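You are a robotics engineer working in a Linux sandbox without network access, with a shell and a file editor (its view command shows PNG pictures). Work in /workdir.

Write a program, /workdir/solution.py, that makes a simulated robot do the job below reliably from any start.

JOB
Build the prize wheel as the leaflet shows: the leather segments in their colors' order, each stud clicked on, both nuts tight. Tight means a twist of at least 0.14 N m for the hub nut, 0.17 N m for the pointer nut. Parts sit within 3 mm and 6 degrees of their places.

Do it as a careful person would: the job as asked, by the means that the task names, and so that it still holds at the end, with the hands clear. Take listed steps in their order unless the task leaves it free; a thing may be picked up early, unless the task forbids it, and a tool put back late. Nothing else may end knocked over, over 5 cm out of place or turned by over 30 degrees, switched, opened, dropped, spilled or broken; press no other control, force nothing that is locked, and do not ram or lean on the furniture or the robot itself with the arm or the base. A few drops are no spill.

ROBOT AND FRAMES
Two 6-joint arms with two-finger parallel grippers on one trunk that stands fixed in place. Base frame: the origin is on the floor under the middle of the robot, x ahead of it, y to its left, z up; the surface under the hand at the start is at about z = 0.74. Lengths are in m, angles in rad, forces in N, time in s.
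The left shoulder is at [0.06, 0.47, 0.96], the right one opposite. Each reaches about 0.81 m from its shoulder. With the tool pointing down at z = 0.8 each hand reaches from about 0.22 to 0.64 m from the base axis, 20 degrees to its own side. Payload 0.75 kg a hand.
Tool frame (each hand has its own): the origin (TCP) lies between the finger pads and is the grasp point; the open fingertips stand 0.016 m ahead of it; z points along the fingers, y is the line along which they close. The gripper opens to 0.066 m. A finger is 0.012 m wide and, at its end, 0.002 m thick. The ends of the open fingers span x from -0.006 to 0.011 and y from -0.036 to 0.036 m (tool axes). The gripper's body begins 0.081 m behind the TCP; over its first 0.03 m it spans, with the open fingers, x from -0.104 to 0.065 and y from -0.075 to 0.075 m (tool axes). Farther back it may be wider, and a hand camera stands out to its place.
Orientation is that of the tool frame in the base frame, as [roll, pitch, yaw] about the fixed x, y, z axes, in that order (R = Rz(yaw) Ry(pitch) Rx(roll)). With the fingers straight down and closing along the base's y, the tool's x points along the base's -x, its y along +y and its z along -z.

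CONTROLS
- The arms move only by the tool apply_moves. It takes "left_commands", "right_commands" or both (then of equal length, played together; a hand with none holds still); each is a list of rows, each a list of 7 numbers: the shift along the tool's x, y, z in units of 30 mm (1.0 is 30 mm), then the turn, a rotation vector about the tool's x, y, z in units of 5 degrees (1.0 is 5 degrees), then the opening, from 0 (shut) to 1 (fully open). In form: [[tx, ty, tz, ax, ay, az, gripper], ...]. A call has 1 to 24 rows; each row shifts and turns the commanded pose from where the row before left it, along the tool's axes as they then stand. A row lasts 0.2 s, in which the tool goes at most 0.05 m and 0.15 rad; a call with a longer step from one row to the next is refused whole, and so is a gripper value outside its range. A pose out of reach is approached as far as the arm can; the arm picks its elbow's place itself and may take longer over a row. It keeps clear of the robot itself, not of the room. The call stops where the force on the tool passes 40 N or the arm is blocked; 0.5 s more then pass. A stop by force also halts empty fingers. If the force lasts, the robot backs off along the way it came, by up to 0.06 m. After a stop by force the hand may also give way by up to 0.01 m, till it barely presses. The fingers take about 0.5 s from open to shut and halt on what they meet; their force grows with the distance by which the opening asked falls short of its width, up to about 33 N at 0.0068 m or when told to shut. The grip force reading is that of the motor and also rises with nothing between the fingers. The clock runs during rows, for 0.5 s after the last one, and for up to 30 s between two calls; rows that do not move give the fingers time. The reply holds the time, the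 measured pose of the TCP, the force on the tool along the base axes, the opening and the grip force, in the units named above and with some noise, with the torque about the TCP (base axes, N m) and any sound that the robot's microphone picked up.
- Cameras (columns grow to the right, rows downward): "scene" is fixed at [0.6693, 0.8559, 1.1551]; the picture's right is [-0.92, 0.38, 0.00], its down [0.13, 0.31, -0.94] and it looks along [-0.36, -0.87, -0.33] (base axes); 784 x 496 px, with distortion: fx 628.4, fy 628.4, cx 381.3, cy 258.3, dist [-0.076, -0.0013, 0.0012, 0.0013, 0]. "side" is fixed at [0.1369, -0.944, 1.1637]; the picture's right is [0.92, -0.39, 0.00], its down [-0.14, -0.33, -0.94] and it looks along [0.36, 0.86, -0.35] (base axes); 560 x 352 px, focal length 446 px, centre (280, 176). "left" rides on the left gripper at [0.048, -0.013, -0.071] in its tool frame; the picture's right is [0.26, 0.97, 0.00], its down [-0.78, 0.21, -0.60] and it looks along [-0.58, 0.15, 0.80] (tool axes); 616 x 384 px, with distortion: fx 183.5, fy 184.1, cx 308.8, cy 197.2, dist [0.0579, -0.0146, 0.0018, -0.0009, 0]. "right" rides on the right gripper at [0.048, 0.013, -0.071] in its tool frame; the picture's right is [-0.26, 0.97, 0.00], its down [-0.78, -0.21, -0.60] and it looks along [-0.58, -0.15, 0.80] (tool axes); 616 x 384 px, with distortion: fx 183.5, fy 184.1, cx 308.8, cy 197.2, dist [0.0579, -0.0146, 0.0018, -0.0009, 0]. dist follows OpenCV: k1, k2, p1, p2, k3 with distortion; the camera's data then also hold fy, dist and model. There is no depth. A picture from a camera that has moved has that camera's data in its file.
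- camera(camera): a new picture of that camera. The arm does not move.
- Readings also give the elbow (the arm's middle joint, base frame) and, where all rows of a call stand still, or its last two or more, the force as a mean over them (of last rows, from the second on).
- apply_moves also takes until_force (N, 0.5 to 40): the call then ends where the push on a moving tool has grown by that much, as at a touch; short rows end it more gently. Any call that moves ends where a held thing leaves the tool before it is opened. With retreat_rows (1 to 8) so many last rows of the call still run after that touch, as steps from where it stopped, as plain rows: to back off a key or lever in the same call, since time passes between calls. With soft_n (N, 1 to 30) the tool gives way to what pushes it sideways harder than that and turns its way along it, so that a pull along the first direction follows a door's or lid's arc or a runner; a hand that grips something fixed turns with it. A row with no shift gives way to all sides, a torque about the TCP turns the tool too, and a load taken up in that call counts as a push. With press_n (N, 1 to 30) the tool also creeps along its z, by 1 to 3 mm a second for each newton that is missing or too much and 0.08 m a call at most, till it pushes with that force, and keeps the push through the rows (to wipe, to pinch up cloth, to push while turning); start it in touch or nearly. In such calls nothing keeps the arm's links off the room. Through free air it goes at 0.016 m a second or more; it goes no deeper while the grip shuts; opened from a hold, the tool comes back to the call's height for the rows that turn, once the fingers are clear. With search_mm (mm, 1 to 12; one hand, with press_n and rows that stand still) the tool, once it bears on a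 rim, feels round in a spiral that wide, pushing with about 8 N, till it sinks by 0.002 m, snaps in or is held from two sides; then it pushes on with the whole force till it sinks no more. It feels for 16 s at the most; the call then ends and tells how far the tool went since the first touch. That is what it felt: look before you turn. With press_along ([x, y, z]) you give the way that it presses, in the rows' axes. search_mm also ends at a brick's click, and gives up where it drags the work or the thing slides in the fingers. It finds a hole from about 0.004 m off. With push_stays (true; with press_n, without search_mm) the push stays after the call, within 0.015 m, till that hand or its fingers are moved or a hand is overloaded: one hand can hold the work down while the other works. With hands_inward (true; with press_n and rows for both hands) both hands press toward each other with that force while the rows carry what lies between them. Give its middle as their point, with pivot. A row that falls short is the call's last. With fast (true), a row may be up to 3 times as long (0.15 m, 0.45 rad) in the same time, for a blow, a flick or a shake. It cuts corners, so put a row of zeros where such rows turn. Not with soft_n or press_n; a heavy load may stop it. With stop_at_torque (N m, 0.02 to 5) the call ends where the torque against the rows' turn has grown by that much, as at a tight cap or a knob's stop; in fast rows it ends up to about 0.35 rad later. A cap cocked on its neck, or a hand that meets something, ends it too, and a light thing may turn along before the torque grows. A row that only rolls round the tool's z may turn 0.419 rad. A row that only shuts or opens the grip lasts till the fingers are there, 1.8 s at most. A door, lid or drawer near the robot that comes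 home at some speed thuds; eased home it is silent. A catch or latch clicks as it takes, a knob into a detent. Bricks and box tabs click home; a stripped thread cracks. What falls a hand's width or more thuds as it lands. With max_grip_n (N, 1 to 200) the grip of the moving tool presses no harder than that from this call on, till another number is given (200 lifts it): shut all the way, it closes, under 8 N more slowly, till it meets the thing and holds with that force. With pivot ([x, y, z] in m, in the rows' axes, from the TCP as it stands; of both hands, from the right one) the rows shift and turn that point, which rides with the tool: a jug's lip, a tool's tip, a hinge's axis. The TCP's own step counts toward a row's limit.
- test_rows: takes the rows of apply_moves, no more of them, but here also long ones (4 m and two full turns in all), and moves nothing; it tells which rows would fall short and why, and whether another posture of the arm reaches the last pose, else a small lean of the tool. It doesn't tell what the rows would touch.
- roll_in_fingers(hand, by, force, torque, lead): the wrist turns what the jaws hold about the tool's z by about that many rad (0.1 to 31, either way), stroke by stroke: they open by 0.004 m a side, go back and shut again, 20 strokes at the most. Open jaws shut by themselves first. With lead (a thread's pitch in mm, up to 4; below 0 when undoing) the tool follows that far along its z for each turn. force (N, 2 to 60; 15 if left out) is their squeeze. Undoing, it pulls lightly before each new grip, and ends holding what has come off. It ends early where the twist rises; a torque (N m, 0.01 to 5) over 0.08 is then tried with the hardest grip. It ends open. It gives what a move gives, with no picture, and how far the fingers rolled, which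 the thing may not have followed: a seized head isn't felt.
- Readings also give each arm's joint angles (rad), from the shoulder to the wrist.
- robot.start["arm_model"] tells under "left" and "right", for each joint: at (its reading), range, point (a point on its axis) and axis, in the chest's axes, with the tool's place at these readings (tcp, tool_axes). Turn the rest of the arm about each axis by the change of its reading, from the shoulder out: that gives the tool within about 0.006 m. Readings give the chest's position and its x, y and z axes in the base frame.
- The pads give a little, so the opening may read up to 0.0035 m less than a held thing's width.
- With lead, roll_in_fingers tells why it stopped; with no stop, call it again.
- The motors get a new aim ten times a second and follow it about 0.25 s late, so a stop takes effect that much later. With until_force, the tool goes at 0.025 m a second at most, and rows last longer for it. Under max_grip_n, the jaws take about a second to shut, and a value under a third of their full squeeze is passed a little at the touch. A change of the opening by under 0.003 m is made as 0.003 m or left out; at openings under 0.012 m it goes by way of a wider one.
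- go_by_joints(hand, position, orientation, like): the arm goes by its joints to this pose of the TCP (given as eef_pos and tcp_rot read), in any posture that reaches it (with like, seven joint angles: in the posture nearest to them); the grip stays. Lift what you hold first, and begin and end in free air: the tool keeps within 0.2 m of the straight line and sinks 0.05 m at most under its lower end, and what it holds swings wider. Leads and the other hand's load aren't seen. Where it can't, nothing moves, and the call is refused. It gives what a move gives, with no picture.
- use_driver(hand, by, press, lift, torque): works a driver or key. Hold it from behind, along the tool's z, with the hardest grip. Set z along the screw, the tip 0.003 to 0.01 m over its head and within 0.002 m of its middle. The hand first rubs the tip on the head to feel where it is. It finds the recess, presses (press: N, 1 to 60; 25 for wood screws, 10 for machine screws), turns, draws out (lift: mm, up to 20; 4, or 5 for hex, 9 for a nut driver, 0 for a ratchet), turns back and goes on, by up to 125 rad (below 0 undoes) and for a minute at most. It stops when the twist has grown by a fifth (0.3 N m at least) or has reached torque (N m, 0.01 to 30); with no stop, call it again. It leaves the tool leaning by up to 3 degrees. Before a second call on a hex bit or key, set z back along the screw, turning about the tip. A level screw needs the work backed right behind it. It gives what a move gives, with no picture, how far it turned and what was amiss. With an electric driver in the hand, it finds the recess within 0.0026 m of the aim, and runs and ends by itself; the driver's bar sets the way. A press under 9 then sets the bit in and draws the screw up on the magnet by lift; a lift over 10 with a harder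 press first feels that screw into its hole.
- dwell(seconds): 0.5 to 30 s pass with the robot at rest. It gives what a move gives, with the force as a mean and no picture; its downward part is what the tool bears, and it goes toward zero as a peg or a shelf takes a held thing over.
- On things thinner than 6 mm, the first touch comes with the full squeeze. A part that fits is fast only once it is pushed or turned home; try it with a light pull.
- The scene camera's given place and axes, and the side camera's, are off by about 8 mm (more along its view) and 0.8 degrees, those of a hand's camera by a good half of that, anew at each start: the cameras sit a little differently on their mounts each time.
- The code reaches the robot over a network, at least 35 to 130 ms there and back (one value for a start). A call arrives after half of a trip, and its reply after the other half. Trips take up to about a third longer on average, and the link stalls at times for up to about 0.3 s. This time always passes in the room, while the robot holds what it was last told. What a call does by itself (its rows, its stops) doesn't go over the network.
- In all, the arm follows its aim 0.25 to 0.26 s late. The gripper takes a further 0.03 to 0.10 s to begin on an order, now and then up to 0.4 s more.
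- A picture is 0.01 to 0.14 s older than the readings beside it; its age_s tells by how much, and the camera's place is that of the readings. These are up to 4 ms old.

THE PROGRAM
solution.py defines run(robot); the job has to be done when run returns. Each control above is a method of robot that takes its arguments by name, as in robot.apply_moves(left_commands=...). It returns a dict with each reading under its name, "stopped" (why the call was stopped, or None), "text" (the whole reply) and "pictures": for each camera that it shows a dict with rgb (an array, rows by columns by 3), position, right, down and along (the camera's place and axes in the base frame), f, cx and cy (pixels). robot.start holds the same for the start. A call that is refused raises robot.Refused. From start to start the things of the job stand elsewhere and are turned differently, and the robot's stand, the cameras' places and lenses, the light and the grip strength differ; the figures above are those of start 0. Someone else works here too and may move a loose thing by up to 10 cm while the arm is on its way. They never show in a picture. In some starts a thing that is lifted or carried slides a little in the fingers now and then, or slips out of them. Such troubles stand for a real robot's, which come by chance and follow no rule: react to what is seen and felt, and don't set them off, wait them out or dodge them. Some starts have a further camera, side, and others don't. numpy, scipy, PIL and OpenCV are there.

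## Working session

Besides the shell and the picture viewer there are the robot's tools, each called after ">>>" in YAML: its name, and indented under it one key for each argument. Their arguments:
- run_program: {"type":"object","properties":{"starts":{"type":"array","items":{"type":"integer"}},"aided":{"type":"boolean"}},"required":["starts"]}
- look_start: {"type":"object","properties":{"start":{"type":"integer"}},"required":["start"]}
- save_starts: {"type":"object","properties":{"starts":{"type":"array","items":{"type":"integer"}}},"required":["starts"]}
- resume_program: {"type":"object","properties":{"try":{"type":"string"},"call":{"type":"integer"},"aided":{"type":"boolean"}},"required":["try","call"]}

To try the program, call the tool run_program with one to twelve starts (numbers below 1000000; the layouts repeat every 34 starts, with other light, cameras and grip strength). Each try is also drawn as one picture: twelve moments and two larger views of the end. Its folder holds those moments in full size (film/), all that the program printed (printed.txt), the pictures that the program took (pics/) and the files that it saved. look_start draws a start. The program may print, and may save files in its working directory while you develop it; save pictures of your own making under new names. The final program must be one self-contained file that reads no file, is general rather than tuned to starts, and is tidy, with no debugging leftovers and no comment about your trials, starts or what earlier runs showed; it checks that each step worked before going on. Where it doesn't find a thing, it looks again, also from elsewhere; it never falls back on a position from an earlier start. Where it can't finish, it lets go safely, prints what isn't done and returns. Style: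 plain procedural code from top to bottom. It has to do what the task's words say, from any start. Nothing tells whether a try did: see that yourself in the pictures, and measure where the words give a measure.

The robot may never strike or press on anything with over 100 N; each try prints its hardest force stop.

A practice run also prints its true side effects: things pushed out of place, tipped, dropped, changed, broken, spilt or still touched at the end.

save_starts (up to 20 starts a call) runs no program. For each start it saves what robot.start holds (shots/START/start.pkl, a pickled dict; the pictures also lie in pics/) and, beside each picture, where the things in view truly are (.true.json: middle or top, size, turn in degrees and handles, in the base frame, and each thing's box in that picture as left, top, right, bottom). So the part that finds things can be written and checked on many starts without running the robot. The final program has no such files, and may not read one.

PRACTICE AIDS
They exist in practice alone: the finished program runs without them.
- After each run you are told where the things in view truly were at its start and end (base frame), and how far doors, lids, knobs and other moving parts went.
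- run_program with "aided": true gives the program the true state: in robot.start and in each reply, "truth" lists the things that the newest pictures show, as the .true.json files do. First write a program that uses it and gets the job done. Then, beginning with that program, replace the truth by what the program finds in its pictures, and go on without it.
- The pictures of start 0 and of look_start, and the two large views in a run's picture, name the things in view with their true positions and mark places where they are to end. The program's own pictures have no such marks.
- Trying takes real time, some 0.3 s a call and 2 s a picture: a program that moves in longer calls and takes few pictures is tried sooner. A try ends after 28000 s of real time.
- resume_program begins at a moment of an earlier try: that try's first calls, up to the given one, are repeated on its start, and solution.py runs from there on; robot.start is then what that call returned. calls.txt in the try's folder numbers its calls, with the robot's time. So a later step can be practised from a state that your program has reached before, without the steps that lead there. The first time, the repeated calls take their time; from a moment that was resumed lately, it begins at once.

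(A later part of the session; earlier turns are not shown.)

```bash
cd /workdir && cat src/d_tiny.py src/e_survey.py src/f_motion.py
```

```text
# ---------------------------------------------------------------- finding small shiny parts by their outline

# The radius and the height (mm) of the circle that each of them shows from above.
CIRCLES = {'pointer nut': (12.2, 13.5), 'stud': (7.8, 7.5)}
ALL_STANCES = [spin(yaw * Z) @ spin(tilt * DEG * Y) for tilt in (0, 30, 60, 90, 110, 130, 155, 180)
               for yaw in np.linspace(0, 2 * np.pi, max(1, round(18 * np.sin(tilt * DEG))), endpoint=False)]


def edge_field(rgb):
    """A complex number for each pixel: near one in size at a clear edge, with twice the edge's angle."""
    tones = np.log(rgb.clip(0) + 16)
    slopes = (cv2.Sobel(tones, cv2.CV_32F, 1, 0) + 1j * cv2.Sobel(tones, cv2.CV_32F, 0, 1)) / 8
    return np.square(slopes).sum(2) / (np.square(abs(slopes)).sum(2) + 0.027 ** 2)


def round_spots(views, kind, skip):
    """The places at which the views, seen from above, agree on a circle like that of a part; the best first."""
    radius, height = CIRCLES[kind]
    corner = np.array([0.2, -0.7])
    grid = np.dstack(np.meshgrid(corner[0] + np.arange(580) * MM, corner[1] + np.arange(1400) * MM, [0], indexing='ij'))
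    floors = floor_height(grid)
    steps = np.arange(-int(radius) - 4, int(radius) + 5)
    offsets = np.add.outer(1j * steps, steps)
    ring = np.exp(-0.5 * np.square((abs(offsets) - radius) / 1.1))
    kernel = ring / ring.sum() * np.exp(2j * np.angle(offsets))
    totals, weights = np.zeros((2, *floors.shape), np.float32)
    for view in views:
        enter(view)
        camera = place(view.hand.camera)
        free, reach = open_pixels(view, blockers(view, [*skip, world.things['mat']]), 5), camera[2, 3] - MAT
        first, last = ((camera[:2, 3] + np.array([[-reach], [reach]]) - corner) / MM).clip(0).astype(int)
        window = np.s_[first[0]:last[0], first[1]:last[1]]
        for floor in np.unique(floors[window]):
            points = grid[window] + (floor + height * MM) * Z
            seen = carry(inverse(camera), points)
            pixels = project(view, seen).astype(np.float32)
            shown = cv2.remap(free, pixels, None, cv2.INTER_NEAREST) * (seen[..., 2] > 0.02)
            field = edge_field(cv2.remap(view.rgb, pixels, None, cv2.INTER_CUBIC)) * shown
            fit = cv2.filter2D(field.real, -1, kernel.real) + cv2.filter2D(field.imag, -1, kernel.imag)
            weight = shown * (floors[window] == floor) * (1 - (norm((points - camera[:3, 3])[..., :2]) / reach) ** 2)
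            totals[window] += weight.clip(0) * cv2.dilate(fit, disk(3))
            weights[window] += weight.clip(0)
    for hand in world.hands.values():
        recall(hand)
    merit = totals / (weights + 0.4) * in_work_area(grid)
    peaks = (merit == cv2.dilate(merit, disk(2 * int(radius) + 5))) & (merit > 0.2)
    log('spots', kind, np.sort(merit[peaks])[::-1][:8].round(2))
    return list((grid[peaks] + (floors[peaks, None] + height * MM) * Z)[np.argsort(-merit[peaks])])


def match_stance(views, shape, point, skip):
    """The pose in which a part near a point best explains some close views, and how well it does."""
    steps = np.arange(-10, 11) * MM
    shifts = np.dstack(np.meshgrid(steps, steps, [0]))
    floors = {floor_height(point + 0.015 * spin(k * Z)[:, 0]) for k in range(6)}
    frames = [raised(rested(shape, rotation, point), floor - floor_height(point))
              for rotation in ALL_STANCES for floor in floors]
    totals = np.zeros((len(frames), *shifts.shape[:2]))
    for view in views:
        enter(view)
        to_camera, others = inverse(place(view.hand.camera)), blockers(view, skip)
        field, tones = edge_field(view.rgb) * view.inside, np.log(view.rgb.clip(0).mean(2) + 16)
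        moves = project(view, carry(to_camera, point + shifts)) - project(view, carry(to_camera, point))
        girth = np.pi * shape.width * view.lens[0, 0] / carry(to_camera, point)[2] / 1.5

        def sample(image, pixels):
            cells = np.clip((pixels + moves[:, :, None]).round().astype(int), 0, np.array(image.shape[::-1]) - 1)
            return image[cells[..., 1], cells[..., 0]]

        for frame, total in zip(to_camera @ frames, totals):
            points, spans, _ = visible_edges(view, shape, frame, others)
            pixels, across, _ = edge_rows(view, frame, points, spans)
            merit = ((sample(field, pixels) * (across @ [1, -1j]) ** 2).real - 0.15).sum(2) / girth
            for rim in shape.holes:
                centre = carry(frame, rim.mean(0))
                facing = -centre @ frame[:3, 2] / norm(centre) * (1 if rim[0, 2] > 0 else -1)
                hole, face = (sample(tones, project(view, centre + size * (carry(frame, rim) - centre)))
                              for size in (0.4, 1.7))
                darkness = np.percentile(face, 25, axis=2) - hole.mean(2)
                merit += np.clip(2 * facing - 0.5, 0, 1) * np.clip(0.6 * darkness - 0.18, -0.3, 0.18)
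            total += cv2.dilate(merit, disk(3)) / len(views)
    totals += np.interp([lean(frame) / DEG for frame in frames], (0, 30, 60, 90), (0.12, -0.1, -0.1, 0))[:, None, None]
    D.match = totals, frames
    best = np.unravel_index(totals.argmax(), totals.shape)
    return pose(shifts[best[1:]]) @ frames[best[0]], totals[best]


CELL = 4 * MM
SEGMENTS = ('blue', 'cream', 'red', 'green', 'black', 'yellow')
STUDS = tuple(f'stud {number}' for number in range(1, 7))
PARTS = {'plinth': ('plinth', 'slate'), 'disc': ('disc', 'brown'), **{name: ('segment', name) for name in SEGMENTS},
         'cover': ('cover', 'silver'), 'bush': ('bush', 'silver'), 'arrow': ('arrow', 'orange'),
         'post': ('post', 'brown'), 'hub nut': ('hub nut', 'black'), 'pointer nut': ('pointer nut', None),
         **{name: ('stud', None) for name in STUDS}}


def find_camera_mount(views):
    """Learns how a camera sits on its gripper from the fingers in its pictures."""
    view = Record(**vars(views[0]))
    view.rgb = np.percentile([other.rgb for other in views], 75, axis=0).astype(np.float32)
    camera, sides = view.hand.camera, finger_frames(np.eye(4), view.opening)
    blades = solid([carry(side, BLADE * MM) / MM for side in sides])
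    blades.sharp[:] = False
    for reaches in ((24, 18, 12, 9, 6, 4), (4, 3, 2, 1.5)):
        tool = inverse(camera.local)
        rows = relative_sway(view.hand.wobble, camera)
        roots = [(solid([KNUCKLE * [1.1, 1, 1], FINGER_ROOT]), tool @ side) for side in sides]
        if reaches[0] > 4:
            fit = Record(frame=tool)
        fit = fit_shape(view, blades, fit.frame, tool, rows @ world.covariance @ rows.T, roots, reaches)
    if fit.score > 0.6:
        correct(0.5 * fit.rows @ rows, 0.5 * (fit.misses - fit.rows @ gap(fit.frame, tool)))
    return fit.score


def find_mat(views):
    """Enters the mat where its outline holds the most of its own colour and the least of the table's."""
    corner, votes = np.array([0, -0.8]), np.zeros((250, 400), np.float32)
    for view in views:
        enter(view)
        ground = spot(view, pixel_grid(view), MAT)[0]
        near = view.inside & in_work_area(ground) & (norm(ground - place(view.hand.camera)[:3, 3]) < 0.45)
        for colour, vote in ((0, 1), (1, -1)):
            shown = cv2.erode((colour_map(view) == colour).astype(np.uint8), disk(3)) > 0
            cells = ((ground[shown & near, :2] - corner) / CELL).astype(int)
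            votes[cells[:, 0], cells[:, 1]] += vote
    choices = []
    for yaw in range(-15, 16):
        turn = cv2.getRotationMatrix2D((200, 125), yaw, 1)
        square_on = cv2.warpAffine(votes.clip(-1, 1), turn, (400, 250), flags=cv2.WARP_INVERSE_MAP)
        _, merit, _, centre = cv2.minMaxLoc(cv2.blur(square_on, (MAT_SIZE[::-1] / CELL).astype(int) | 1))
        choices.append((merit, pose([*((turn @ [*centre, 1])[::-1] + 0.5) * CELL + corner, TABLE], spin(yaw * DEG * Z))))
    merit, frame = max(choices, key=lambda choice: choice[0])
    if merit < 0.2:
        raise Trouble('the mat is not to be seen')
    mat = put_thing('mat', 'mat', frame, np.diag(np.square([6 * MM, 6 * MM, 0.1 * MM, 1e-4, 1e-4, 0.012])))
    for view in views:
        enter(view)
        seen = track(view, mat)
        log('mat', merit, frame[:2, 3], heading(frame[:3, 0]) / DEG, place(mat)[:2, 3], heading(place(mat)[:3, 0]) / DEG, seen, mat.score)


def find_leaflet(views):
    """Enters the leaflet, behind the mat, where its rim shows as paper and the table round it does not."""
    rim = [(4, y, 7) for y in range(-200, 201, 20)] + [(0.577 * z, y, z) for z in range(10, 100, 10) for y in (-203, 203)]
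    table = [(-8, y, 0) for y in range(-200, 201, 20)] + [(x, y, 0) for x in range(0, 27, 3) for y in (-222, 222)]
    frames = place(world.things['mat']) @ [pose([x * MM, y * MM, 0], spin(yaw * DEG * Z)) for x in range(165, 300, 6)
                                           for y in range(-120, 121, 8) for yaw in range(-16, 17, 2)]
    points = np.einsum('fij,pj->fpi', frames[:, :3, :3], np.array(rim + table) * MM) + frames[:, None, :3, 3]
    votes, weights = np.zeros((2, *points.shape[:2]))
    for view in views:
        enter(view)
        paper = np.isin(colour_map(view), [list(COLOURS).index(name) for name in ('silver', 'cream', 'black')])
        seen = carry(inverse(place(view.hand.camera)), points)
        pixels = project(view, seen).astype(np.float32)
        weight = cv2.remap(open_pixels(view, blockers(view), 5), pixels, None, cv2.INTER_NEAREST) * (seen[..., 2] > 0.02)
        weights += weight / norm(seen) ** 2
        votes += weight / norm(seen) ** 2 * cv2.remap(2 * np.float32(paper) - 1, pixels, None, cv2.INTER_LINEAR)
    merits = votes / (weights + 1) @ np.repeat([1, -1], len(rim))
    put_thing('leaflet', 'leaflet', frames[merits.argmax()], np.zeros((6, 6)))
    log('leaflet', merits.max() / len(rim) / 2, (inverse(place(world.things['mat'])) @ frames[merits.argmax()])[:2, 3])


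def find_part(name, views, floor=MAT, tumbled=False, around=None):
    """Searches views for a part and enters it where it shows best. Tells whether it was found."""
    kind, colour = PARTS[name]
    skip = [world.things.get(name)] + [thing for thing in wheel() if floor > MAT and PARTS[thing.name][1] != colour]
    found = []
    for view in views:
        enter(view)
        found += search(view, kind, colour, skip, floor, tumbled, around)
    groups = [sorted((fit for fit in found if norm(fit.point - first.point) < doubt_of_place(first)),
                     key=lambda fit: -fit.merit) for first in found]
    for hand in world.hands.values():
        recall(hand)
    group = max(groups, key=lambda fits: fits[0].merit + 0.1 * (fits[1].merit if fits[1:] else 0), default=None)
    if group is None or group[0].merit < 1.15:
        return False
    thing = put_thing(name, kind, group[0].rest, resting_doubt(SHAPES[kind], group[0].rest))
    for fit in group:
        if fit.merit > max(1.15, group[0].merit - 0.3):
            enter(fit.view)
            absorb(fit.view, thing, fit)
            recall(fit.view.hand)
    return True


def match_part(name, views, point):
    """Enters a small part as close views show it near a point. Tells whether it is there."""
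    kind = PARTS[name][0]
    frame, merit = match_stance(views, SHAPES[kind], point, [world.things.get(name)])
    log('match', name, '%.2f lean %.0f' % (merit, lean(frame) / DEG), ((carry(frame, SHAPES[kind].middle) - point) * 1e3).round(1))
    if merit > 0.42:
        thing = put_thing(name, kind, frame, resting_doubt(SHAPES[kind], frame, 2 * MM, 0.15))
        for view in views:
            enter(view)
            log('  track', track(view, thing), '%.2f' % thing.score)
    recall(views[0].hand)
    return merit > 0.42


def doubt_of_place(fit):
    return 0.012 if 'mat' in world.things else 0.05


def study(views):
    """Works out the arms' errors, the mat and all parts from a round of pictures."""
    for hand in world.hands.values():
        own = [view for view in views if view.hand is hand]
        find_camera_mount(own)
        learn_cast(own)
    large = [name for name, (kind, _) in PARTS.items() if kind not in CIRCLES]
    for name in large:
        find_part(name, views)
    find_mat(views)
    find_leaflet(views)
    for name in large:
        if find_part(name, views):
            world.things[name].sure = True
    for kind in CIRCLES:
        for name, point in zip([name for name in PARTS if PARTS[name][0] == kind], round_spots(views, kind, [])):
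            frame = rested(SHAPES[kind], np.eye(3), point)
            put_thing(name, kind, frame, resting_doubt(SHAPES[kind], frame, 3 * MM))


# ---------------------------------------------------------------- moving an arm

FULL_OPENING = 0.066
TRAVEL_HEIGHT = 0.878
JOINT_STIFFNESS = np.array([43, 265, 227, 10.4, 37, 10.4])
PAD = np.array([3.5, 0, 11]) * MM
SURVEY = ((0.29, 0.1, 0.96, 15), (0.37, 0.06, 0.97, 15), (0.46, 0.14, 0.96, 15), (0.52, 0.27, 0.95, 150),
          (0.56, 0.4, 0.95, 15), (0.45, 0.44, 0.96, 15), (0.31, 0.42, 0.96, 15))


def begin_motion(robot):
    world.robot, world.clicks = robot, 0
    for hand in world.hands.values():
        hand.slack, hand.grip, hand.reply = np.zeros(6), 1.0, robot.start
        hand.command = hand.joints - droop(hand, hand.joints)[0]


def joints_at(hand, tool):
    """The joint readings at which the tool truly has a pose."""
    return joints_for(hand.side, inverse(place(hand.parent)) @ tool, LINKS + hand.errors[6:]) - hand.errors[:6]


def tool_at(hand, joints):
    return place(hand.parent) @ chain(hand.side, joints + hand.errors[:6], LINKS + hand.errors[6:])[0]


def reachable(hand, tool, stretch=0.0):
    joints = joints_at(hand, tool)
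    return (joints > JOINT_RANGE[0] - stretch * (np.arange(6) == 2)).all() and (joints < JOINT_RANGE[1]).all()


def levers(hand, joints, point):
    """How fast each joint moves a point of the tool."""
    frame, motions = chain(hand.side, joints)
    return motions[:3, :6] + np.cross(motions[3:, :6].T, carry(frame, point)).T


def droop(hand, joints):
    """How far the joints sag under the arm's weight, and how far their friction lets them trail."""
    speeds = levers(hand, joints, -0.1 * Z)
    sag = -speeds[2] * [0, 0.04, 0.033, 0, 0, 0]
    return sag, np.array([0.0022 / norm(speeds[:, 0]), -0.026 * speeds[2, 1], 0.008, 0.003, 0.003, 0.0045])


def free_joints(hand):
    """Where the joints come to rest under their present aim if nothing touches the arm."""
    sag, play = droop(hand, hand.joints)
    return hand.command + sag - play * hand.slack


def anchor(hand, share=1.0):
    """Infers from the readings of a free arm where its motors aim."""
    hand.command = hand.command + share * (hand.joints - free_joints(hand))


def recall(hand):
    """Puts the arm of the estimate where the last readings have it."""
    hand.opening = hand.reply[hand.name + '_grip_width']
    set_joints(hand, joints_for(hand.side, inverse(hand.shoulder) @ tool_reading(hand.reply, hand.name)))


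def take_reply(hand, reply):
    hand.reply = reply
    recall(hand)
    world.clicks += any(line.startswith('heard') and 'snap' in line for line in reply['text'].splitlines())
    if 'commanded pose is now the measured one' in reply['text']:
        hand.command, hand.slack = hand.joints, np.zeros(6)


def drive(hand, path, **options):
    """Sends the motors' aim through a list of joint angles. Tells whether a torque that was asked for ended it."""
    rows = []
    for joints in path:
        start, frame = hand.command, chain(hand.side, hand.command)[0]
        whole = gap(frame, chain(hand.side, joints)[0])
        count = int(max(norm(whole[:3]) / 0.04, norm(whole[3:]) / 0.13, abs(joints - start).max() / 0.16)) + 1
        for share in np.arange(1, count + 1) / count:
            before, frame = frame, chain(hand.side, start + share * (joints - start))[0]
            rows.append([*(gap(before, frame) / np.repeat([0.03, 5 * DEG], 3)).tolist(), float(hand.grip)])
        hand.command, hand.slack = joints, np.clip(hand.slack + (joints - start) / droop(hand, joints)[1], -1, 1)
    for first in range(0, len(rows), 24):
        take_reply(hand, world.robot.apply_moves(**{hand.name + '_commands': rows[first:first + 24]}, **options))
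        if hand.reply['stopped']:
            anchor(hand, 'commanded pose is now the measured one' not in hand.reply['text'])
            if 'stop_at_torque' in options and 'limit' not in hand.reply['stopped']:
                return True
            raise Trouble(f'the {hand.name} arm was {hand.reply["stopped"]}')
        if 'out of reach' in hand.reply['text']:
            anchor(hand)
            raise Trouble(f'the {hand.name} arm cannot go where it should')
    return False


def follow(hand, path, force=None, learn=0.5, **options):
    """Moves the joints along a path in spite of sag and friction, bearing on what it touches with a force.

    learn is how far the end of the path may be trusted to lie in free air.
    """
    aims, before, slack = [], free_joints(hand), hand.slack
    for joints in path:
        sag, play = droop(hand, joints)
        if force is not None:
            joints = joints + force @ levers(hand, joints, PAD) / JOINT_STIFFNESS
        slack = np.where(abs(joints - before) > 5e-4, np.sign(joints - before), slack)
        aims.append(joints - sag + play * slack)
        before = joints
    stopped = drive(hand, aims, **options)
    anchor(hand, learn if force is None else 0.0)
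    return stopped


def line(hand, start, goal, spacing=0.02):
    """Joint angles along a straight move of the tool."""
    step = gap(start, goal)
    count = int(max(norm(step[:3]) / spacing, norm(step[3:]) / 0.1)) + 1
    return [joints_at(hand, nudge(start, step * share)) for share in np.arange(1, count + 1) / count]


def glide(hand, goal, spacing=0.02, **options):
    follow(hand, line(hand, place(hand), goal, spacing), **options)


def poise(hand, goal, onward, tolerance):
    """Brings a free tool to a goal, each joint coming from the side that suits going on to another pose."""
    joints = joints_at(hand, goal)
    ways = np.where(joints_at(hand, onward) - joints < -1e-3, -1, 1)
    run_up = ways * droop(hand, joints)[1] * [1, 0.5, 1, 1, 1, 1]
    path = line(hand, place(hand), goal)
    for attempt in range(5):
        follow(hand, path + [joints - share * run_up for share in (1, 1, 0.99, 0.6, 0.3, 0.1, 0)], learn=0)
        path, miss = [], carry(place(hand), PAD) - carry(goal, PAD)
        log('poise', (miss * 1e3).round(1))
        if miss[2] > 7 * MM:
            raise Trouble(f'something is in the way of the {hand.name} hand')
        anchor(hand, 0.6 if norm(miss) < 2.5 * MM else 1.0)
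        if norm(miss * [1, 1, 0.4]) < tolerance * (1 + 0.25 * attempt):
            return


def creep(hand, shift):
    """Moves a poised tool on by a short shift, slowly and with no joint turning back."""
    step = joints_at(hand, pose(shift) @ place(hand)) - hand.joints
    shares = np.linspace(0, 1, int(norm(shift) / 0.004) + 2)[1:]
    follow(hand, free_joints(hand) + np.outer(shares, step), learn=0)


def relax(hand):
    """Takes all push out of the arm, which friction then holds where it is."""
    drive(hand, [hand.joints - droop(hand, hand.joints)[0]])
    hand.slack = np.zeros(6)


def set_grip(hand, opening, squeeze=200):
    """Opens or shuts the fingers on the spot."""
    hand.grip = min(opening / FULL_OPENING, 1.0)
    rows = [[0] * 6 + [float(hand.grip)]]
    take_reply(hand, world.robot.apply_moves(**{hand.name + '_commands': rows}, max_grip_n=squeeze))


def lowest(hand, tool):
    """How far down the gripper and its load reach."""
    points = [carry(tool, GRIPPER_CORNERS)]
    if hand.held:
        points.append(carry(tool @ hand.held.local, hand.held.shape.points))
    return np.vstack(points)[:, 2].min()


def aloft(hand, tool):
    """The pose raised over all parts, and drawn toward the shoulder if it is too far out there."""
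    tool = raised(tool, max(0.0, TRAVEL_HEIGHT - lowest(hand, tool)))
    inward = (hand.shoulder - tool)[:3, 3] * [1, 1, 0]
    while joints_at(hand, tool)[2] < JOINT_RANGE[0, 2] - 0.15 and norm(tool[:2, 3] - hand.shoulder[:2, 3]) > 0.3:
        tool = pose(0.005 * inward) @ tool
    return tool


def sweep(hand, goal):
    """Takes the tool up, over everything and down to a goal."""
    start, end = aloft(hand, place(hand)), aloft(hand, goal)
    path = line(hand, place(hand), start, 0.035)
    twists = joints_at(hand, start)[5], joints_at(hand, end)[5]
    wrists = [carry(frame, -LINKS[2] * Z) for frame in (start, end)]
    count = int(max(norm(wrists[1] - wrists[0]) / 0.07, abs(twists[1] - twists[0]) / 0.25, 2)) + 1
    for share in np.arange(1, count + 1) / count:
        axis = (1 - share) * start[:3, 2] + share * end[:3, 2]
        axes = tool_axes(0, np.arctan2(norm(axis[:2]), -axis[2]), heading(axis))
        joints = joints_at(hand, pose((1 - share) * wrists[0] + share * wrists[1] + LINKS[2] * axes[:, 2], axes))
        joints[5] = (1 - share) * twists[0] + share * twists[1]
        path.append(joints_at(hand, aloft(hand, tool_at(hand, joints))))
    follow(hand, path + path[-1:] + line(hand, end, goal, 0.03), learn=1.0)


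def park(hand):
    rest = pose([0.28, -0.5 * hand.side, 0.98], tool_axes(0))
    if norm((place(hand) - rest)[:3, 3]) > 0.05:
        sweep(hand, rest)


def travel(hand, goal):
    """Takes the tool to a goal, with the other arm out of the way."""
    for other in world.hands.values():
        if other is not hand:
            park(other)
    sweep(hand, goal)


def snap(hand):
    view = make_view(hand, world.robot.camera(camera=hand.name)['pictures'][hand.name])
    enter(view)
    return view


def outward(hand, point):
    return heading(np.asarray(point) - hand.shoulder[:3, 3])


def span(hand, points):
    """The level distance of points from a hand's shoulder."""
    return norm(np.asarray(points)[..., :2] - hand.shoulder[:2, 3])


def nearest_hand(point):
    return min(world.hands.values(), key=lambda hand: span(hand, point))


def survey(twist=0):
    """Pictures of the whole work area from both hands, with the cameras turned by some degrees."""
    views = []
    for hand in world.hands.values():
        hand.grip = 1.0
        for x, y, z, yaw in SURVEY:
            point = np.array([x, -hand.side * y - 0.05, z])
            goals = (pose(point, tool_axes((yaw + twist) * DEG * hand.side, tilt * DEG, outward(hand, point)))
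                     for tilt in range(0, 45, 4))
            goal = next((goal for goal in goals if reachable(hand, goal)), None)
            if goal is not None:
                travel(hand, goal)
                views.append(snap(hand))
    return views
```

```bash
cd /workdir && cat src/g_plan.py
```

```text
# ---------------------------------------------------------------- choosing grips and places

# Where the pads take each kind of part (mm), and the tool's yaws that fit it (degrees; None for any).
GRIPS = {'plinth': ((0, 0, 36), None), 'bush': ((0, 0, 8), None), 'disc': ((0, 0, 22), None),
         'segment': ((-3.3, 0, 7), (90, 270)), 'stud': ((0, 0, 6.5), None), 'cover': ((0, 0, 8), None),
         'hub nut': ((0, 0, 12), None), 'post': ((0, 0, 36), (0, 90, 180, 270)), 'arrow': ((10, 0, 6.2), (0, 180)),
         'pointer nut': ((0, 0, 10.5), None)}
FINGERTIP = BLADE[:2] * [MM, 0, MM]
EASY_SPAN = 0.55
PRESS_OPENING = 4 * MM
TRUNK = np.array([0.185, np.inf, 0.89])


def skin(shape, spacing):
    """Points along all edges of a shape."""
    return np.vstack([np.linspace(*ends, int(norm(ends[1] - ends[0]) / spacing) + 2) for ends in shape.ends])


BARE_FINGER, BARE_BODY = solid([BLADE, KNUCKLE, FINGER_ROOT]), solid([BODY])
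FINGER_SKIN, BODY_SKIN = skin(BARE_FINGER, 4 * MM), skin(BARE_BODY, 10 * MM)
MAT_CORE = solid([prism(mirrored([(163, 418), (-163, 418)]), 0, 8)])


def distance_to(shape, frame, points):
    """How near points come to a shape, up to 2 cm."""
    points, nearest = carry(inverse(frame), points), 0.02
    for hull in shape.hulls:
        near = points[norm(points - hull.middle) < hull.radius + 0.02]
        if len(near):
            nearest = min(nearest, (near @ hull.planes[:, :3].T + hull.planes[:, 3]).max(1).min())
    return nearest


def room(tool, opening, skip=None):
    """The least distance of the gripper from things. Table and mat, which may be touched, count as smaller."""
    pieces = [(BARE_FINGER, frame, FINGER_SKIN) for frame in finger_frames(tool, opening)]
    pieces.append((BARE_BODY, tool, BODY_SKIN))
    points = np.vstack([carry(frame, spots) for _, frame, spots in pieces])
    nearest = points[:, 2].min() - TABLE + 4 * MM
    for thing in world.things.values():
        frame = place(thing)
        if thing.kind == 'mat':
            distance = distance_to(MAT_CORE, frame, points)
            nearest = min(nearest, max(distance, 1.5 * MM + distance / 4))
        elif thing is not skip and norm(middle(thing) - tool[:3, 3]) < thing.shape.radius + 0.2:
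            corners = carry(frame, thing.shape.points)
            nearest = min(nearest, distance_to(thing.shape, frame, points),
                          *(distance_to(shape, piece, corners) for shape, piece, _ in pieces))
    return nearest


def crowding(tool, opening, skip=None, turn=0.0):
    """How cramped the gripper is, with the wheel turned by an angle; infinite if it touches."""
    disc = world.things['disc']
    present, disc.local = disc.local, turned(disc.local, turn)
    free = room(tool, opening, skip)
    disc.local = present
    return np.inf if free < 1 * MM else np.interp(free / MM, (1, 2, 5), (3.5, 1.2, 0))


def strain(hand, tool):
    """How awkward a pose is for the arm; infinite if it or the way up from it is out of reach."""
    joints = joints_at(hand, tool)
    if (joints < JOINT_RANGE[0]).any() or (joints > JOINT_RANGE[1] - 0.1).any() or joints[5] < JOINT_RANGE[0, 5] + 0.1:
        return np.inf
    if not reachable(hand, raised(tool, 0.03), 0.1) or (carry(tool, GRIPPER_CORNERS) < TRUNK).all(1).any():
        return np.inf
    return 0.1 * joints[5] ** 2 + 0.5 * joints[3] ** 2 + 3 * max(0, 0.95 - joints[2])


def option(frame, cost=0.0, turn=0.0):
    """A pose to choose, with its cost and the turn of the wheel that it needs."""
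    return Record(frame=frame, cost=cost, turn=turn)


def cheapest(hand, options, opening, skip, limit):
    """The tool pose with the lowest cost under a limit, counting strain and crowding."""
    best = None
    rated = [option(choice.frame, choice.cost + strain(hand, choice.frame), choice.turn)
             for choice in options if choice.cost < limit]
    for choice in sorted(rated, key=lambda choice: choice.cost):
        if choice.cost >= limit:
            break
        choice.cost += crowding(choice.frame, opening, skip, choice.turn)
        if choice.cost < limit:
            best, limit = choice, choice.cost
    return best


def pads_at(point, axes, floor, aside=0.0):
    """The tool with its pads at or beside a point, or as much higher as keeps its tips off a floor."""
    point = point + aside * axes[:, 0]
    tips = (FINGERTIP - PAD) @ axes[2] + point[2]
    return pose(point - axes @ PAD + max(0, floor + 2 * MM - tips.min()) * Z, axes)


def tips_on(point, axes):
    """The tool with its fingertips resting on a point."""
    return pose(point - axes @ FINGERTIP.mean(0) + np.ptp(FINGERTIP @ axes[2]) / 2 * Z, axes)


def approach_opening(thing):
    return min(thing.shape.width + 14 * MM, FULL_OPENING)


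def release_opening(thing):
    return thing.shape.width + 8 * MM


def leeway(thing):
    """How far off its middle a part may be gripped, to keep clear of what is next to it."""
    return (0, -2 * MM, 2 * MM) if thing.kind == 'stud' else (0,)


def plan_move(thing, places, most_tilt=45, keep_turn=False):
    """The best hand and grip with which an upright thing gets to one of some places, or None."""
    along_mat = heading((inverse(place(thing)) @ place(world.things['mat']))[:3, 0]) / DEG
    point, yaws = np.array(GRIPS[thing.kind][0]) * MM, GRIPS[thing.kind][1] or along_mat + np.arange(0, 360, 18)
    groups = [[yaw] for yaw in yaws] if keep_turn or thing.shape.symmetry == 1 else [yaws]
    tilts = sorted(range(-most_tilt, most_tilt + 1, 5), key=abs)
    best, limit = None, np.inf
    for tilt, hand, group, aside in itertools.product(tilts, world.hands.values(), groups, leeway(thing)):
        grips = [pads_at(point, tool_axes(yaw * DEG, tilt * DEG), 0, aside) for yaw in group]
        starts = [option(place(thing) @ grip, max(tilt / 15, -tilt / 20) + 0.5 * bool(aside)) for grip in grips]
        start = cheapest(hand, starts, approach_opening(thing), None, limit)
        if start:
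            ends = [option(end.frame @ grip, start.cost + end.cost, end.turn) for end in places for grip in grips]
            end = cheapest(hand, ends, release_opening(thing), thing, limit)
            if end:
                grip, limit = inverse(place(thing)) @ start.frame, end.cost
                best = Record(hand=hand, grip=grip, target=end.frame @ inverse(grip), turn=end.turn, cost=end.cost,
                              tilt=tilt)
    return best


def clearance(skip):
    """A function that tells how far points on the table are from things."""
    free = np.ones((400, 250), np.uint8)
    for thing in world.things.values():
        if thing.kind != 'mat' and thing not in skip:
            cells = (carry(place(thing), thing.shape.points)[:, :2] + [0, 0.8]) / CELL
            cv2.fillConvexPoly(free, cv2.convexHull(cells.round().astype(np.int32)), 0)
    distances = cv2.distanceTransform(free, cv2.DIST_L2, 5) * CELL

    def at(points):
        cells = np.clip((points[..., :2] + [0, 0.8]) / CELL, 0, [249, 399]).round().astype(int)
        return distances[cells[..., 1], cells[..., 0]]
    return at


def free_places(thing, receiver, giver):
    """Places on the mat where one hand can leave a thing upright for another."""
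    radius = norm((thing.shape.points - thing.shape.middle)[:, :2]).max()
    points = np.array([(x, y, MAT) for x in np.arange(0.28, 0.62, 0.01) for y in np.arange(-0.5, 0.5, 0.01)])
    free = clearance([thing])(points) - radius
    costs = ((0.04 - free).clip(0) / 0.02 + (span(receiver, points) - EASY_SPAN).clip(0) / 0.01
             + (span(giver, points) - EASY_SPAN).clip(0) / 0.05 + norm(points - place(thing)[:3, 3]) / 0.5
             + ~on_mat(points, radius + 0.025) * 0.5)
    costs[(free < 8 * MM) | ~on_mat(points, min(radius + 0.01, 0.04))] = np.inf
    places = []
    while len(places) < 5 and costs.min() < np.inf:
        places.append((points[costs.argmin()], costs.min()))
        costs[norm(points - places[-1][0]) < 0.035] = np.inf
    yaws = np.arange(0, 360, 30) * DEG if thing.shape.symmetry in (1, 4) else [0.0]
    return [option(rested(thing.shape, spin(yaw * Z), point), cost) for point, cost in places for yaw in yaws]


def plan_righting(thing):
    """A grip and a place with which a tumbled part gets upright, or else onto its side in the open; or None."""
    frame = place(thing)
    point = carry(frame, np.array(GRIPS[thing.kind][0]) * MM)
    hand, floor = nearest_hand(point), carry(frame, thing.shape.points)[:, 2].min()
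    lines = [frame[:3, :3] @ spin(yaw * DEG * Z) @ Y for yaw in GRIPS[thing.kind][1] or range(0, 360, 10)]
    flattest = min(abs(across[2]) for across in lines)
    yaws = {round(heading(across) / DEG - 90) for across in lines if abs(across[2]) < flattest + 0.03}
    if thing.kind == 'stud' and abs(frame[2, 2]) < 0.3:
        yaws |= {round(heading(frame[:3, 2]) / DEG + side) for side in (-90, 90)}
    spots = {tuple(end.frame[:2, 3]): end for end in free_places(thing, hand, hand)}.values()
    choices = []
    for yaw, aside, first, last in itertools.product(yaws, leeway(thing), range(-45, 46, 5), range(-45, 46, 5)):
        tool = pads_at(point, tool_axes(yaw * DEG, first * DEG), floor, aside)
        left = np.arccos(np.clip(tool_axes(0, last * DEG)[2] @ tool[:3, :3].T @ frame[:3, 2], -1, 1)) / DEG
        if left < 27 or 65 < left < 110:
            cost = max(0, left - 12) / 6 if left < 27 else 9 + max(0, left - 88) / 5
            choices.append((cost + (first ** 2 + last ** 2) / 1500 + 0.5 * bool(aside), (yaw, aside, first), last, tool))
    best, limit, starts = None, np.inf, {}
    for cost, key, last, tool in sorted(choices, key=lambda choice: choice[0]):
        if key not in starts:
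            starts[key] = cheapest(hand, [option(tool)], approach_opening(thing), None, limit - cost)
        if starts[key]:
            grip = inverse(frame) @ tool
            ends = [option(set_on_floor(thing, grip, pose(end.frame[:3, 3], tool_axes(way * DEG, last * DEG))),
                           cost + starts[key].cost + end.cost)
                    for end in spots for way in range(0, 360, 30) if cost + end.cost < limit]
            for end in ends:
                top = (end.frame @ inverse(grip))[:3, 2]
                end.cost += (top[2] < 0.5) * (1 + np.cos(heading(top) - outward(hand, end.frame[:3, 3])))
            end = cheapest(hand, ends, release_opening(thing), thing, limit)
            if end:
                best, limit = Record(hand=hand, grip=grip, target=end.frame @ inverse(grip), cost=end.cost), end.cost
    return best


def set_on_floor(thing, grip, tool):
    """The tool raised or lowered until its tips or the thing in its grip meet the floor."""
    points = np.vstack([carry(tool @ inverse(grip), thing.shape.points), carry(tool, FINGERTIP)])
    return raised(tool, floor_height(tool[:3, 3]) - points[:, 2].min())


def plan_dial(turn):
    """The hand and the poses with which shut fingertips turn the wheel by an angle, or None."""
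    disc, best, limit = world.things['disc'], None, np.inf
    shares = np.linspace(0, 1, 2 * int(abs(turn) / 0.25) + 3)
    segments = [thing.local[:3, 3] for thing in world.things.values()
                if thing.kind == 'segment' and thing.parent is disc]
    for tilt, hand, sector, side in itertools.product(range(0, 40, 8), world.hands.values(), range(6), (17, -17)):
        point = spin((60 * sector + side) * DEG * Z) @ [0.078, 0, 7.8 * MM]
        point[2] += 14 * MM * any(norm(point - segment) < 0.035 for segment in segments)
        points = [carry(turned(place(disc), share * turn), point) for share in shares]
        way = outward(hand, points[len(points) // 2])
        tools = [tips_on(point, tool_axes(way, tilt * DEG)) for point in points]
        cost = tilt / 15 + max(strain(hand, tool) for tool in tools) + hand.name.startswith('l') * 0.1
        for share, tool in zip(shares, tools):
            if cost < limit:
                cost += crowding(raised(tool, 6 * MM), 0, None, share * turn) / len(tools)
        if cost < limit:
            best, limit = Record(hand=hand, tools=tools, opening=0), cost
    return best


def plan_press(stud):
    """The hand, its pose and the turn of the wheel with which the fingertips bear on a stud, or None."""
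    disc, best = world.things['disc'], None
    for hand in world.hands.values():
        options = []
        for turn, tilt, twist in itertools.product(np.arange(-150, 181, 30) * DEG, range(0, 21, 4), (0, -90, 90)):
            top = carry(turned(place(disc), turn) @ stud.local, stud.shape.height * Z)
            axes = tool_axes(outward(hand, top) + twist * DEG, tilt * DEG, outward(hand, top))
            options.append(option(tips_on(top, axes), tilt / 10 + (3 + abs(turn)) * bool(turn), turn))
        choice = cheapest(hand, options, PRESS_OPENING, stud, best.cost if best else np.inf)
        if choice:
            best, choice.hand = choice, hand
    return best


def plan_slide(thing):
    """The hand and the poses with which two fingertips slide a flat part to where it is easier to grip, or None."""
    frame, free = place(thing), clearance([thing])
    top = carry(frame, np.array([*GRIPS[thing.kind][0][:2], 0]) * MM + thing.shape.height * Z)
    hand, outline = nearest_hand(top), skin(thing.shape, 0.01)
    way, least = outward(hand, top), min(free(carry(frame, outline)).min(), 6 * MM)
    grips = [pads_at(np.array(GRIPS[thing.kind][0]) * MM, tool_axes(yaw * DEG, tilt * DEG), 0)
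             for yaw in GRIPS[thing.kind][1] or [0, 60, 120] for tilt in (-30, -15, 0, 15, 30)]

    def trouble(frame):
        wrists = np.array([carry(frame @ grip, -LINKS[2] * Z) for grip in grips])
        return max(span(hand, wrists).min(), 0.5) - 2 * min(free(carry(frame, outline)).min(), 0.015)

    choices = []
    for length, bearing, turn in itertools.product((0, 0.02, 0.04, 0.07), range(0, 360, 30), (-35, -20, 0, 20, 35)):
        moves = [pose(top + share * length * spin(bearing * DEG * Z)[:, 0], spin(share * turn * DEG * Z)) @ pose(-top)
                 for share in np.linspace(0, 1, 6)]
        swept = np.array([carry(move @ frame, outline) for move in moves])
        climbs = (on_mat(swept) & (swept[..., 2] < MAT - 3 * MM)).sum(1)
        if free(swept).min() >= least and climbs.max() <= climbs[0] + 2 and in_work_area(swept[-1]).all():
            if on_mat(carry(moves[-1], top), 0.01) or not on_mat(top):
                choices.append((trouble(moves[-1] @ frame) + 0.05 * length, turn, moves))
    for cost, turn, moves in sorted(choices, key=lambda choice: choice[0])[:40]:
        for tilt in range(0, 50, 5):
            tools = [move @ tips_on(top, tool_axes(way - turn * DEG / 2, tilt * DEG)) for move in moves]
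            if cost < trouble(frame) and all(strain(hand, tool) + crowding(tool, 0.014, thing) < 4 for tool in tools):
                return Record(hand=hand, tools=tools, opening=0.014)
    return None


def plan_drag(handle, rate):
    """A move of the plinth by a handle on its spindle. rate tells the cost of places for spindle and pointer pin."""
    plinth = world.things['plinth']
    frame = place(plinth)
    free = clearance([thing for thing in world.things.values() if thing.mounted or thing is plinth])
    outline = carry(frame, skin(solid([plinth.shape.hulls[0].points / MM]), 0.01))
    corners = carry(frame, plinth.shape.hulls[0].points)
    shifts = np.array([(x, y, 0) for x in np.arange(-0.2, 0.1, 0.01) for y in np.arange(-0.3, 0.3, 0.01)] + [0 * Z])
    costs = rate(frame[:3, 3] + shifts, carry(frame, POINTER_PIN * X) + shifts) + norm(shifts) / 0.3
    for shift in shifts[np.argsort(costs)[:np.count_nonzero(costs < costs[-1] - 0.3)]]:
        if (on_mat(corners + shift, -0.01) >= on_mat(corners, -0.01)).all() and all(
                free(outline + share * shift).min() >= min(free(outline).min() - CELL, 0.01 + 0.1 * norm(share * shift))
                for share in np.linspace(0.1, 1, 10)):
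            plan = plan_move(handle, [option(pose(shift) @ place(handle))], 35, keep_turn=True)
            if plan:
                plan.shift = shift
                return plan
    return None
```

```bash
cd /workdir && cat src/h_handling.py
```

```text
# ---------------------------------------------------------------- keeping track of the parts

def unsettle(thing, amount):
    """Allows for a thing having moved by some millimetres in the ways that are open to it."""
    if thing.parent in world.hands.values():
        loosen(thing, amount * np.array([MM, 0.1 * MM, MM, 0.003, 0.03, 0.003]), place(thing.parent) @ pose(PAD))
    elif thing.mounted:
        loosen(thing, amount * MM / PIN_CIRCLE * np.r_[0, 0, 0, 0, 0, thing.kind == 'disc'])
        unsettle(thing.parent, amount / 2)
    else:
        loosen(thing, amount * np.array([MM, MM, 0.05 * MM, 0.001, 0.001, 0.3 * MM / thing.shape.radius]),
               pose(middle(thing)))


def look(hand, *things):
    """Takes a picture and fits things in it. Each thing's `seen` tells whether the picture bore it out."""
    view, things = snap(hand), list(dict.fromkeys(things))
    for thing in things:
        thing.seen = track(view, thing)
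        if thing.seen is False and thing.kind != 'mat':
            unsettle(thing, 5)
            thing.seen = track(view, thing)
    log('look', *('%s%s%.0f' % (t.name[:4].strip() + t.name[5:6] * (t.kind == 'stud'), {True: '+', False: '-', None: '?'}[t.seen], t.score * 100) for t in things))
    signs = [thing.seen for thing in wheel() if thing in things]
    if False in signs and True not in signs:
        world.things['plinth'].sure = False
        raise Trouble('the wheel is not where it was')
    return view


def check_colours(view):
    """Corrects the wheel's angle by whole sectors where the colours of its segments say so."""
    disc, to_camera = world.things.get('disc'), inverse(place(view.hand.camera))
    free, votes = open_pixels(view, blockers(view, world.things.values()), 5), np.zeros(6)
    for sectors, segment in itertools.product(range(6), mounted('segment')):
        frame = to_camera @ turned(place(disc), sectors * 60 * DEG) @ segment.local
        pixels = project(view, carry(frame, level(circle(13), 14)[None] * MM)).astype(np.float32)
        colours, shown = (cv2.remap(image, pixels, None, cv2.INTER_NEAREST) for image in (colour_map(view), free))
        votes[sectors] += np.mean(shown * (colours == list(COLOURS).index(segment.name)))
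    log('colours', votes.round(1))
    if votes.max() > 2 * votes[0] + 0.5:
        disc.local = turned(disc.local, votes.argmax() * 60 * DEG)


def vantage(hand, point, distance, twist=0.0):
    """A free pose of the tool that points at a spot from about that far."""
    way = outward(hand, point)
    choices = itertools.product((0, 0.02, 0.04, 0.07, 0.1, 0.15, 0.2), range(0, 50, 8))
    for extra, tilt in sorted(choices, key=lambda choice: choice[0] + choice[1] * MM):
        tool = pose(point, tool_axes(way + twist, tilt * DEG, way)) @ pose([0.02, 0, -distance - extra])
        if strain(hand, tool) < np.inf and room(tool, FULL_OPENING) > 0.012:
            return tool
    raise Trouble('there is no place to look from')


def views_of(point, distance, twists, *things):
    """Pictures of a point from several sides, in which the mat and some things are fitted."""
    hand = nearest_hand(point)
    hand.grip, views = 1.0, []
    for twist in twists:
        travel(hand, vantage(hand, point, distance, twist * DEG))
        views.append(look(hand, world.things['mat'], *things))
    return views


def examine(name, point):
    """Looks closely at whether and how a part lies at a point."""
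    kind, floor = PARTS[name][0], floor_height(point)
    point, landmarks = np.r_[point[:2], floor + 8 * MM], wheel() if floor > MAT else []
    if kind in CIRCLES:
        return match_part(name, views_of(point, 0.035, (-110, 0, 110), *landmarks), point)
    return find_part(name, views_of(point, 0.035 + SHAPES[kind].radius, (-60, 60), *landmarks), max(floor, MAT), True, point)


def spots_in(name, views, on_wheel=False):
    """Where views suggest that a part lies, beside the wheel or on it."""
    if PARTS[name][0] in CIRCLES:
        spots = round_spots(views, PARTS[name][0], [world.things.get(name)] + wheel() * on_wheel)
        return [point for point in spots if (floor_height(point) > MAT) == on_wheel][:2]
    floor = floor_height(carry(place(world.things['plinth']), 0.06 * X)) if on_wheel else MAT
    return [middle(world.things[name])] if find_part(name, views, floor, True) else []


def likely_places(name):
    """Yields places at which a part may lie, looking ever wider for it."""
    if name in world.things:
        last_seen = middle(world.things[name])
        yield last_seen
        yield from spots_in(name, views_of(np.r_[last_seen[:2], floor_height(last_seen)], 0.13, (-110, 0, 110)))
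    if name != 'plinth':
        hub = carry(place(world.things['plinth']), [0.02, 0, 0.04])
        yield from spots_in(name, views_of(hub, 0.1, (-110, 0, 110), *wheel()), True)
    for twist in (-80, 0):
        views = survey(twist)
        yield from spots_in(name, views)
        for other in [thing for thing in world.things.values() if thing.name in PARTS and thing not in wheel()]:
            if other.kind not in CIRCLES and not other.mounted:
                find_part(other.name, views, MAT, True)
        yield from spots_in(name, views)


def locate(name):
    """Makes sure of where and how a loose part lies."""
    if not (name in world.things and world.things[name].sure):
        if not any(examine(name, point) for point in likely_places(name)):
            raise Trouble(f'the {name} is not to be found')
        log('located', name, middle(world.things[name]), 'lean %.0f' % (lean(place(world.things[name])) / DEG), truth_near(world.things[name]))
    world.things[name].sure = True
    return world.things[name]


def locate_wheel():
    """Finds the plinth again, with all that is on it, near where it stood."""
    plinth, choices = world.things['plinth'], []
    before, doubt = plinth.local, np.r_[0.015, 0.015, 0.3 * MM, 0.003, 0.003, 0.25]
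    view = views_of(carry(before, 0.04 * Z), 0.14, [0])[0]
    for x, y, yaw in itertools.product(np.arange(-0.1, 0.11, 0.025), np.arange(-0.1, 0.11, 0.025), (-0.35, 0, 0.35)):
        plinth.local = nudge(before, np.array([x, y, 0, 0, 0, yaw]))
        frame = inverse(place(view.hand.camera)) @ plinth.local
        fit = fit_shape(view, plinth.shape, frame, frame, np.diag(np.square(doubt + 0.002)), blockers(view, [plinth]),
                        (12, 12, 9, 6, 4, 2))
        if fit and fit.count > 150:
            choices.append((fit.score, gap(before, place(view.hand.camera) @ fit.frame) * [1, 1, 0, 0, 0, 1]))
    score, step = max(choices, key=lambda choice: choice[0], default=(0, None))
    plinth.local = nudge(before, step) if score > 0.55 else before
    log('wheel found', score, step is not None and mmdeg(step))
    forget(plinth, doubt * [0.3, 0.3, 1, 1, 1, 0.2])
    for disc in mounted('disc'):
        unsettle(disc, 12)
    check_colours(look(view.hand, *wheel()))
    for thing in wheel():
        thing.sure = True


def lose(thing):
    """Notes that a part lies loose somewhere below where it was."""
    hang(thing, None)
    thing.local = rested(thing.shape, thing.local[:3, :3], middle(thing))
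    thing.mounted = thing.sure = thing.fast = False


# ---------------------------------------------------------------- picking and placing

def over(hand, tool, height):
    """A pose above another, drawn back along the fingers as far as the arm's reach demands."""
    ways = [raised(backed(tool, share * height), (1 - share) * height) for share in np.linspace(0, 1, 5)]
    return next((way for way in ways if reachable(hand, way, 0.1)), ways[-1])


def same_turn(frame, like):
    """A round part's pose, turned about its axis to resemble another."""
    between = inverse(frame) @ like
    return turned(frame, np.arctan2(between[1, 0] - between[0, 1], between[0, 0] + between[1, 1]))


def grips(hand, thing):
    """Whether the shut fingers stand as far apart as a thing is wide."""
    return abs(hand.opening + 1.2 * MM - thing.shape.width) < 3.5 * MM


def grasp(thing, plan):
    """Shuts the fingers on a thing."""
    hand, first = plan.hand, place(thing)
    hand.grip = approach_opening(thing) / FULL_OPENING

    def goal():
        return (place(thing) if thing.shape.symmetry else same_turn(place(thing), first)) @ plan.grip

    travel(hand, over(hand, goal(), 0.06))
    look(hand, thing, world.things['mat'])
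    if thing.seen is False:
        thing.sure = False
        raise Trouble(f'the {thing.name} is not where it was')
    glide(hand, over(hand, goal(), 0.024))
    look(hand, thing)
    if thing.seen is False or room(goal(), approach_opening(thing)) < -1 * MM or not reachable(hand, goal(), 0.1):
        thing.sure = thing.seen
        raise Trouble(f'the {thing.name} cannot be gripped as planned')
    above = over(hand, goal(), 0.02)
    poise(hand, above, goal(), 0.9 * MM)
    creep(hand, (goal() - above)[:3, 3] + (above - place(hand))[2, 3] * Z)
    log('grasp', thing.name, mmdeg(gap(goal(), place(hand))))
    set_grip(hand, 0)
    if not grips(hand, thing):
        log('opening', hand.opening)
        thing.sure = False
        raise Trouble(f'the fingers missed the {thing.name}')


def take(thing, plan):
    """Grips a thing and lifts it."""
    hand = plan.hand
    grasp(thing, plan)
    hang(thing, hand)
    hand.held, thing.mounted = thing, False
    loosen(thing, np.r_[1 * MM, 1.5 * MM, 0.5 * MM, 0.02, 0.02, 0.04], place(hand) @ pose(PAD))
    glide(hand, over(hand, place(hand), 0.03))
    look(hand, thing)
    log('held', hand.opening, mmdeg(gap(inverse(plan.grip), thing.local)))
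    check_hold(hand)


def check_hold(hand):
    if not grips(hand, hand.held):
        raise Trouble(f'the {hand.held.name} has slipped')


def open_and_back_off(hand, thing):
    relax(hand)
    set_grip(hand, release_opening(thing))
    glide(hand, over(hand, place(hand), 0.04))


def put_down(hand, target):
    """Leaves the held thing on the mat."""
    thing = hand.held

    def goal():
        frame = target if lean(target) > 5 * DEG or thing.shape.symmetry else same_turn(target, place(thing))
        return set_on_floor(thing, inverse(thing.local), frame @ inverse(thing.local))

    travel(hand, over(hand, set_on_floor(thing, inverse(thing.local), target @ inverse(thing.local)), 0.025))
    unsettle(thing, 1)
    look(hand, thing, world.things['mat'])
    check_hold(hand)
    glide(hand, raised(goal(), 3 * MM))
    glide(hand, goal(), force=-1.5 * Z)
    log('put down', mmdeg(gap(goal(), place(hand))))
    hang(thing, None)
    hand.held = None
    open_and_back_off(hand, thing)
    if lean(place(thing)) < 50 * DEG:
        upright = rested(thing.shape, same_turn(np.eye(4), place(thing))[:3, :3], middle(thing))
        put_thing(thing.name, thing.kind, upright, np.diag(np.square([2 * MM, 2 * MM, 0.3 * MM, 0.003, 0.003, 0.05])))
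        look(hand, thing)
    thing.sure = lean(target) < 5 * DEG and thing.seen


def stroke(thing, plan, push):
    """Moves a thing by pressing the fingertips on its top."""
    hand, before = plan.hand, place(thing)
    hand.grip = plan.opening / FULL_OPENING
    travel(hand, over(hand, plan.tools[0], 0.035))
    look(hand, thing)
    if thing.seen is False and not thing.mounted:
        thing.sure = False
        raise Trouble(f'the {thing.name} is not where it was')
    tools = [place(thing) @ inverse(before) @ tool for tool in plan.tools]
    glide(hand, raised(tools[0], 5 * MM))
    glide(hand, tools[0], force=-push * Z)
    start = place(hand)
    follow(hand, [joints_at(hand, tool) for tool in tools[1:] + tools[-1:]], force=-push * Z)
    log('stroke', mmdeg(gap(tools[0], start)), mmdeg(gap(tools[-1], place(hand))))
    end = place(hand)
    relax(hand)
    glide(hand, over(hand, place(hand), 0.04))
    return start, end


def wheel_turn():
    return heading(world.things['disc'].local[:3, 0])


def turn_wheel(goal, tolerance):
    """Dials the wheel to an angle on the plinth."""
    disc = world.things['disc']
    for _ in range(8):
        rest = wrap(goal - wheel_turn())
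        log('wheel', rest / DEG)
        if abs(rest) < tolerance:
            return
        step = rest / np.ceil(abs(rest) / (75 * DEG))
        plan = plan_dial(step) or plan_dial(step / 2)
        if plan is None:
            raise Trouble('the wheel is out of reach')
        tips = [carry(inverse(place(disc)) @ tool, FINGERTIP.mean(0)) for tool in stroke(disc, plan, 3.5)]
        disc.local = turned(disc.local, wrap(heading(tips[1]) - heading(tips[0])))
        unsettle(disc, 3 + 5 * abs(step))
        before = wheel_turn()
        check_colours(look(plan.hand, *wheel()))
        log('dial error', wrap(wheel_turn() - before) / DEG, truth_line(['disc']))
    raise Trouble('the wheel does not turn as it should')


def slide(thing):
    plan = plan_slide(thing) if thing.kind in ('segment', 'arrow') else None
    if plan is None:
        thing.sure = False
        raise Trouble(f'the {thing.name} is out of reach')
    start, end = stroke(thing, plan, 5)
    thing.local = end @ inverse(start) @ thing.local
    thing.sure = False


def drag_plinth(handle, rate):
    """Slides the plinth over the mat for as long as that improves its place."""
    plinth = world.things['plinth']
    for _ in range(3):
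        plan = plan_drag(handle, rate)
        if plan is None:
            return
        hand = plan.hand
        log('DRAG', hand.name, plan.tilt, plan.shift)
        grasp(handle, plan)
        start, lag = place(hand), 0
        goal = pose(plan.shift) @ start
        for _ in range(4):
            path = np.array(line(hand, place(hand), goal, 0.008)) + lag
            follow(hand, [*path, path[-1]], force=2.5 * plan.shift / norm(plan.shift) - 2 * Z)
            log('dragged', (place(hand) - start)[:3, 3], force(hand))
            lag += joints_at(hand, goal) - hand.joints
            if norm((goal - place(hand))[:2, 3]) < 6 * MM:
                break
        relax(hand)
        plinth.local = pose((carry(place(hand), PAD) - carry(start, PAD)) * [1, 1, 0]) @ plinth.local
        loosen(plinth, [3 * MM, 3 * MM, 0, 0, 0, 0.03 + 0.6 * norm(plan.shift)])
        unsettle(world.things['disc'], 5)
        open_and_back_off(hand, handle)
        travel(hand, vantage(hand, place(plinth)[:3, 3] + 0.06 * Z, 0.11, 0.0))
        check_colours(look(hand, world.things['mat'], *wheel()))
        log('plinth', place(plinth)[:3, 3], heading(place(plinth)[:3, 0]) / DEG, truth_line(['plinth', 'disc']))
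```

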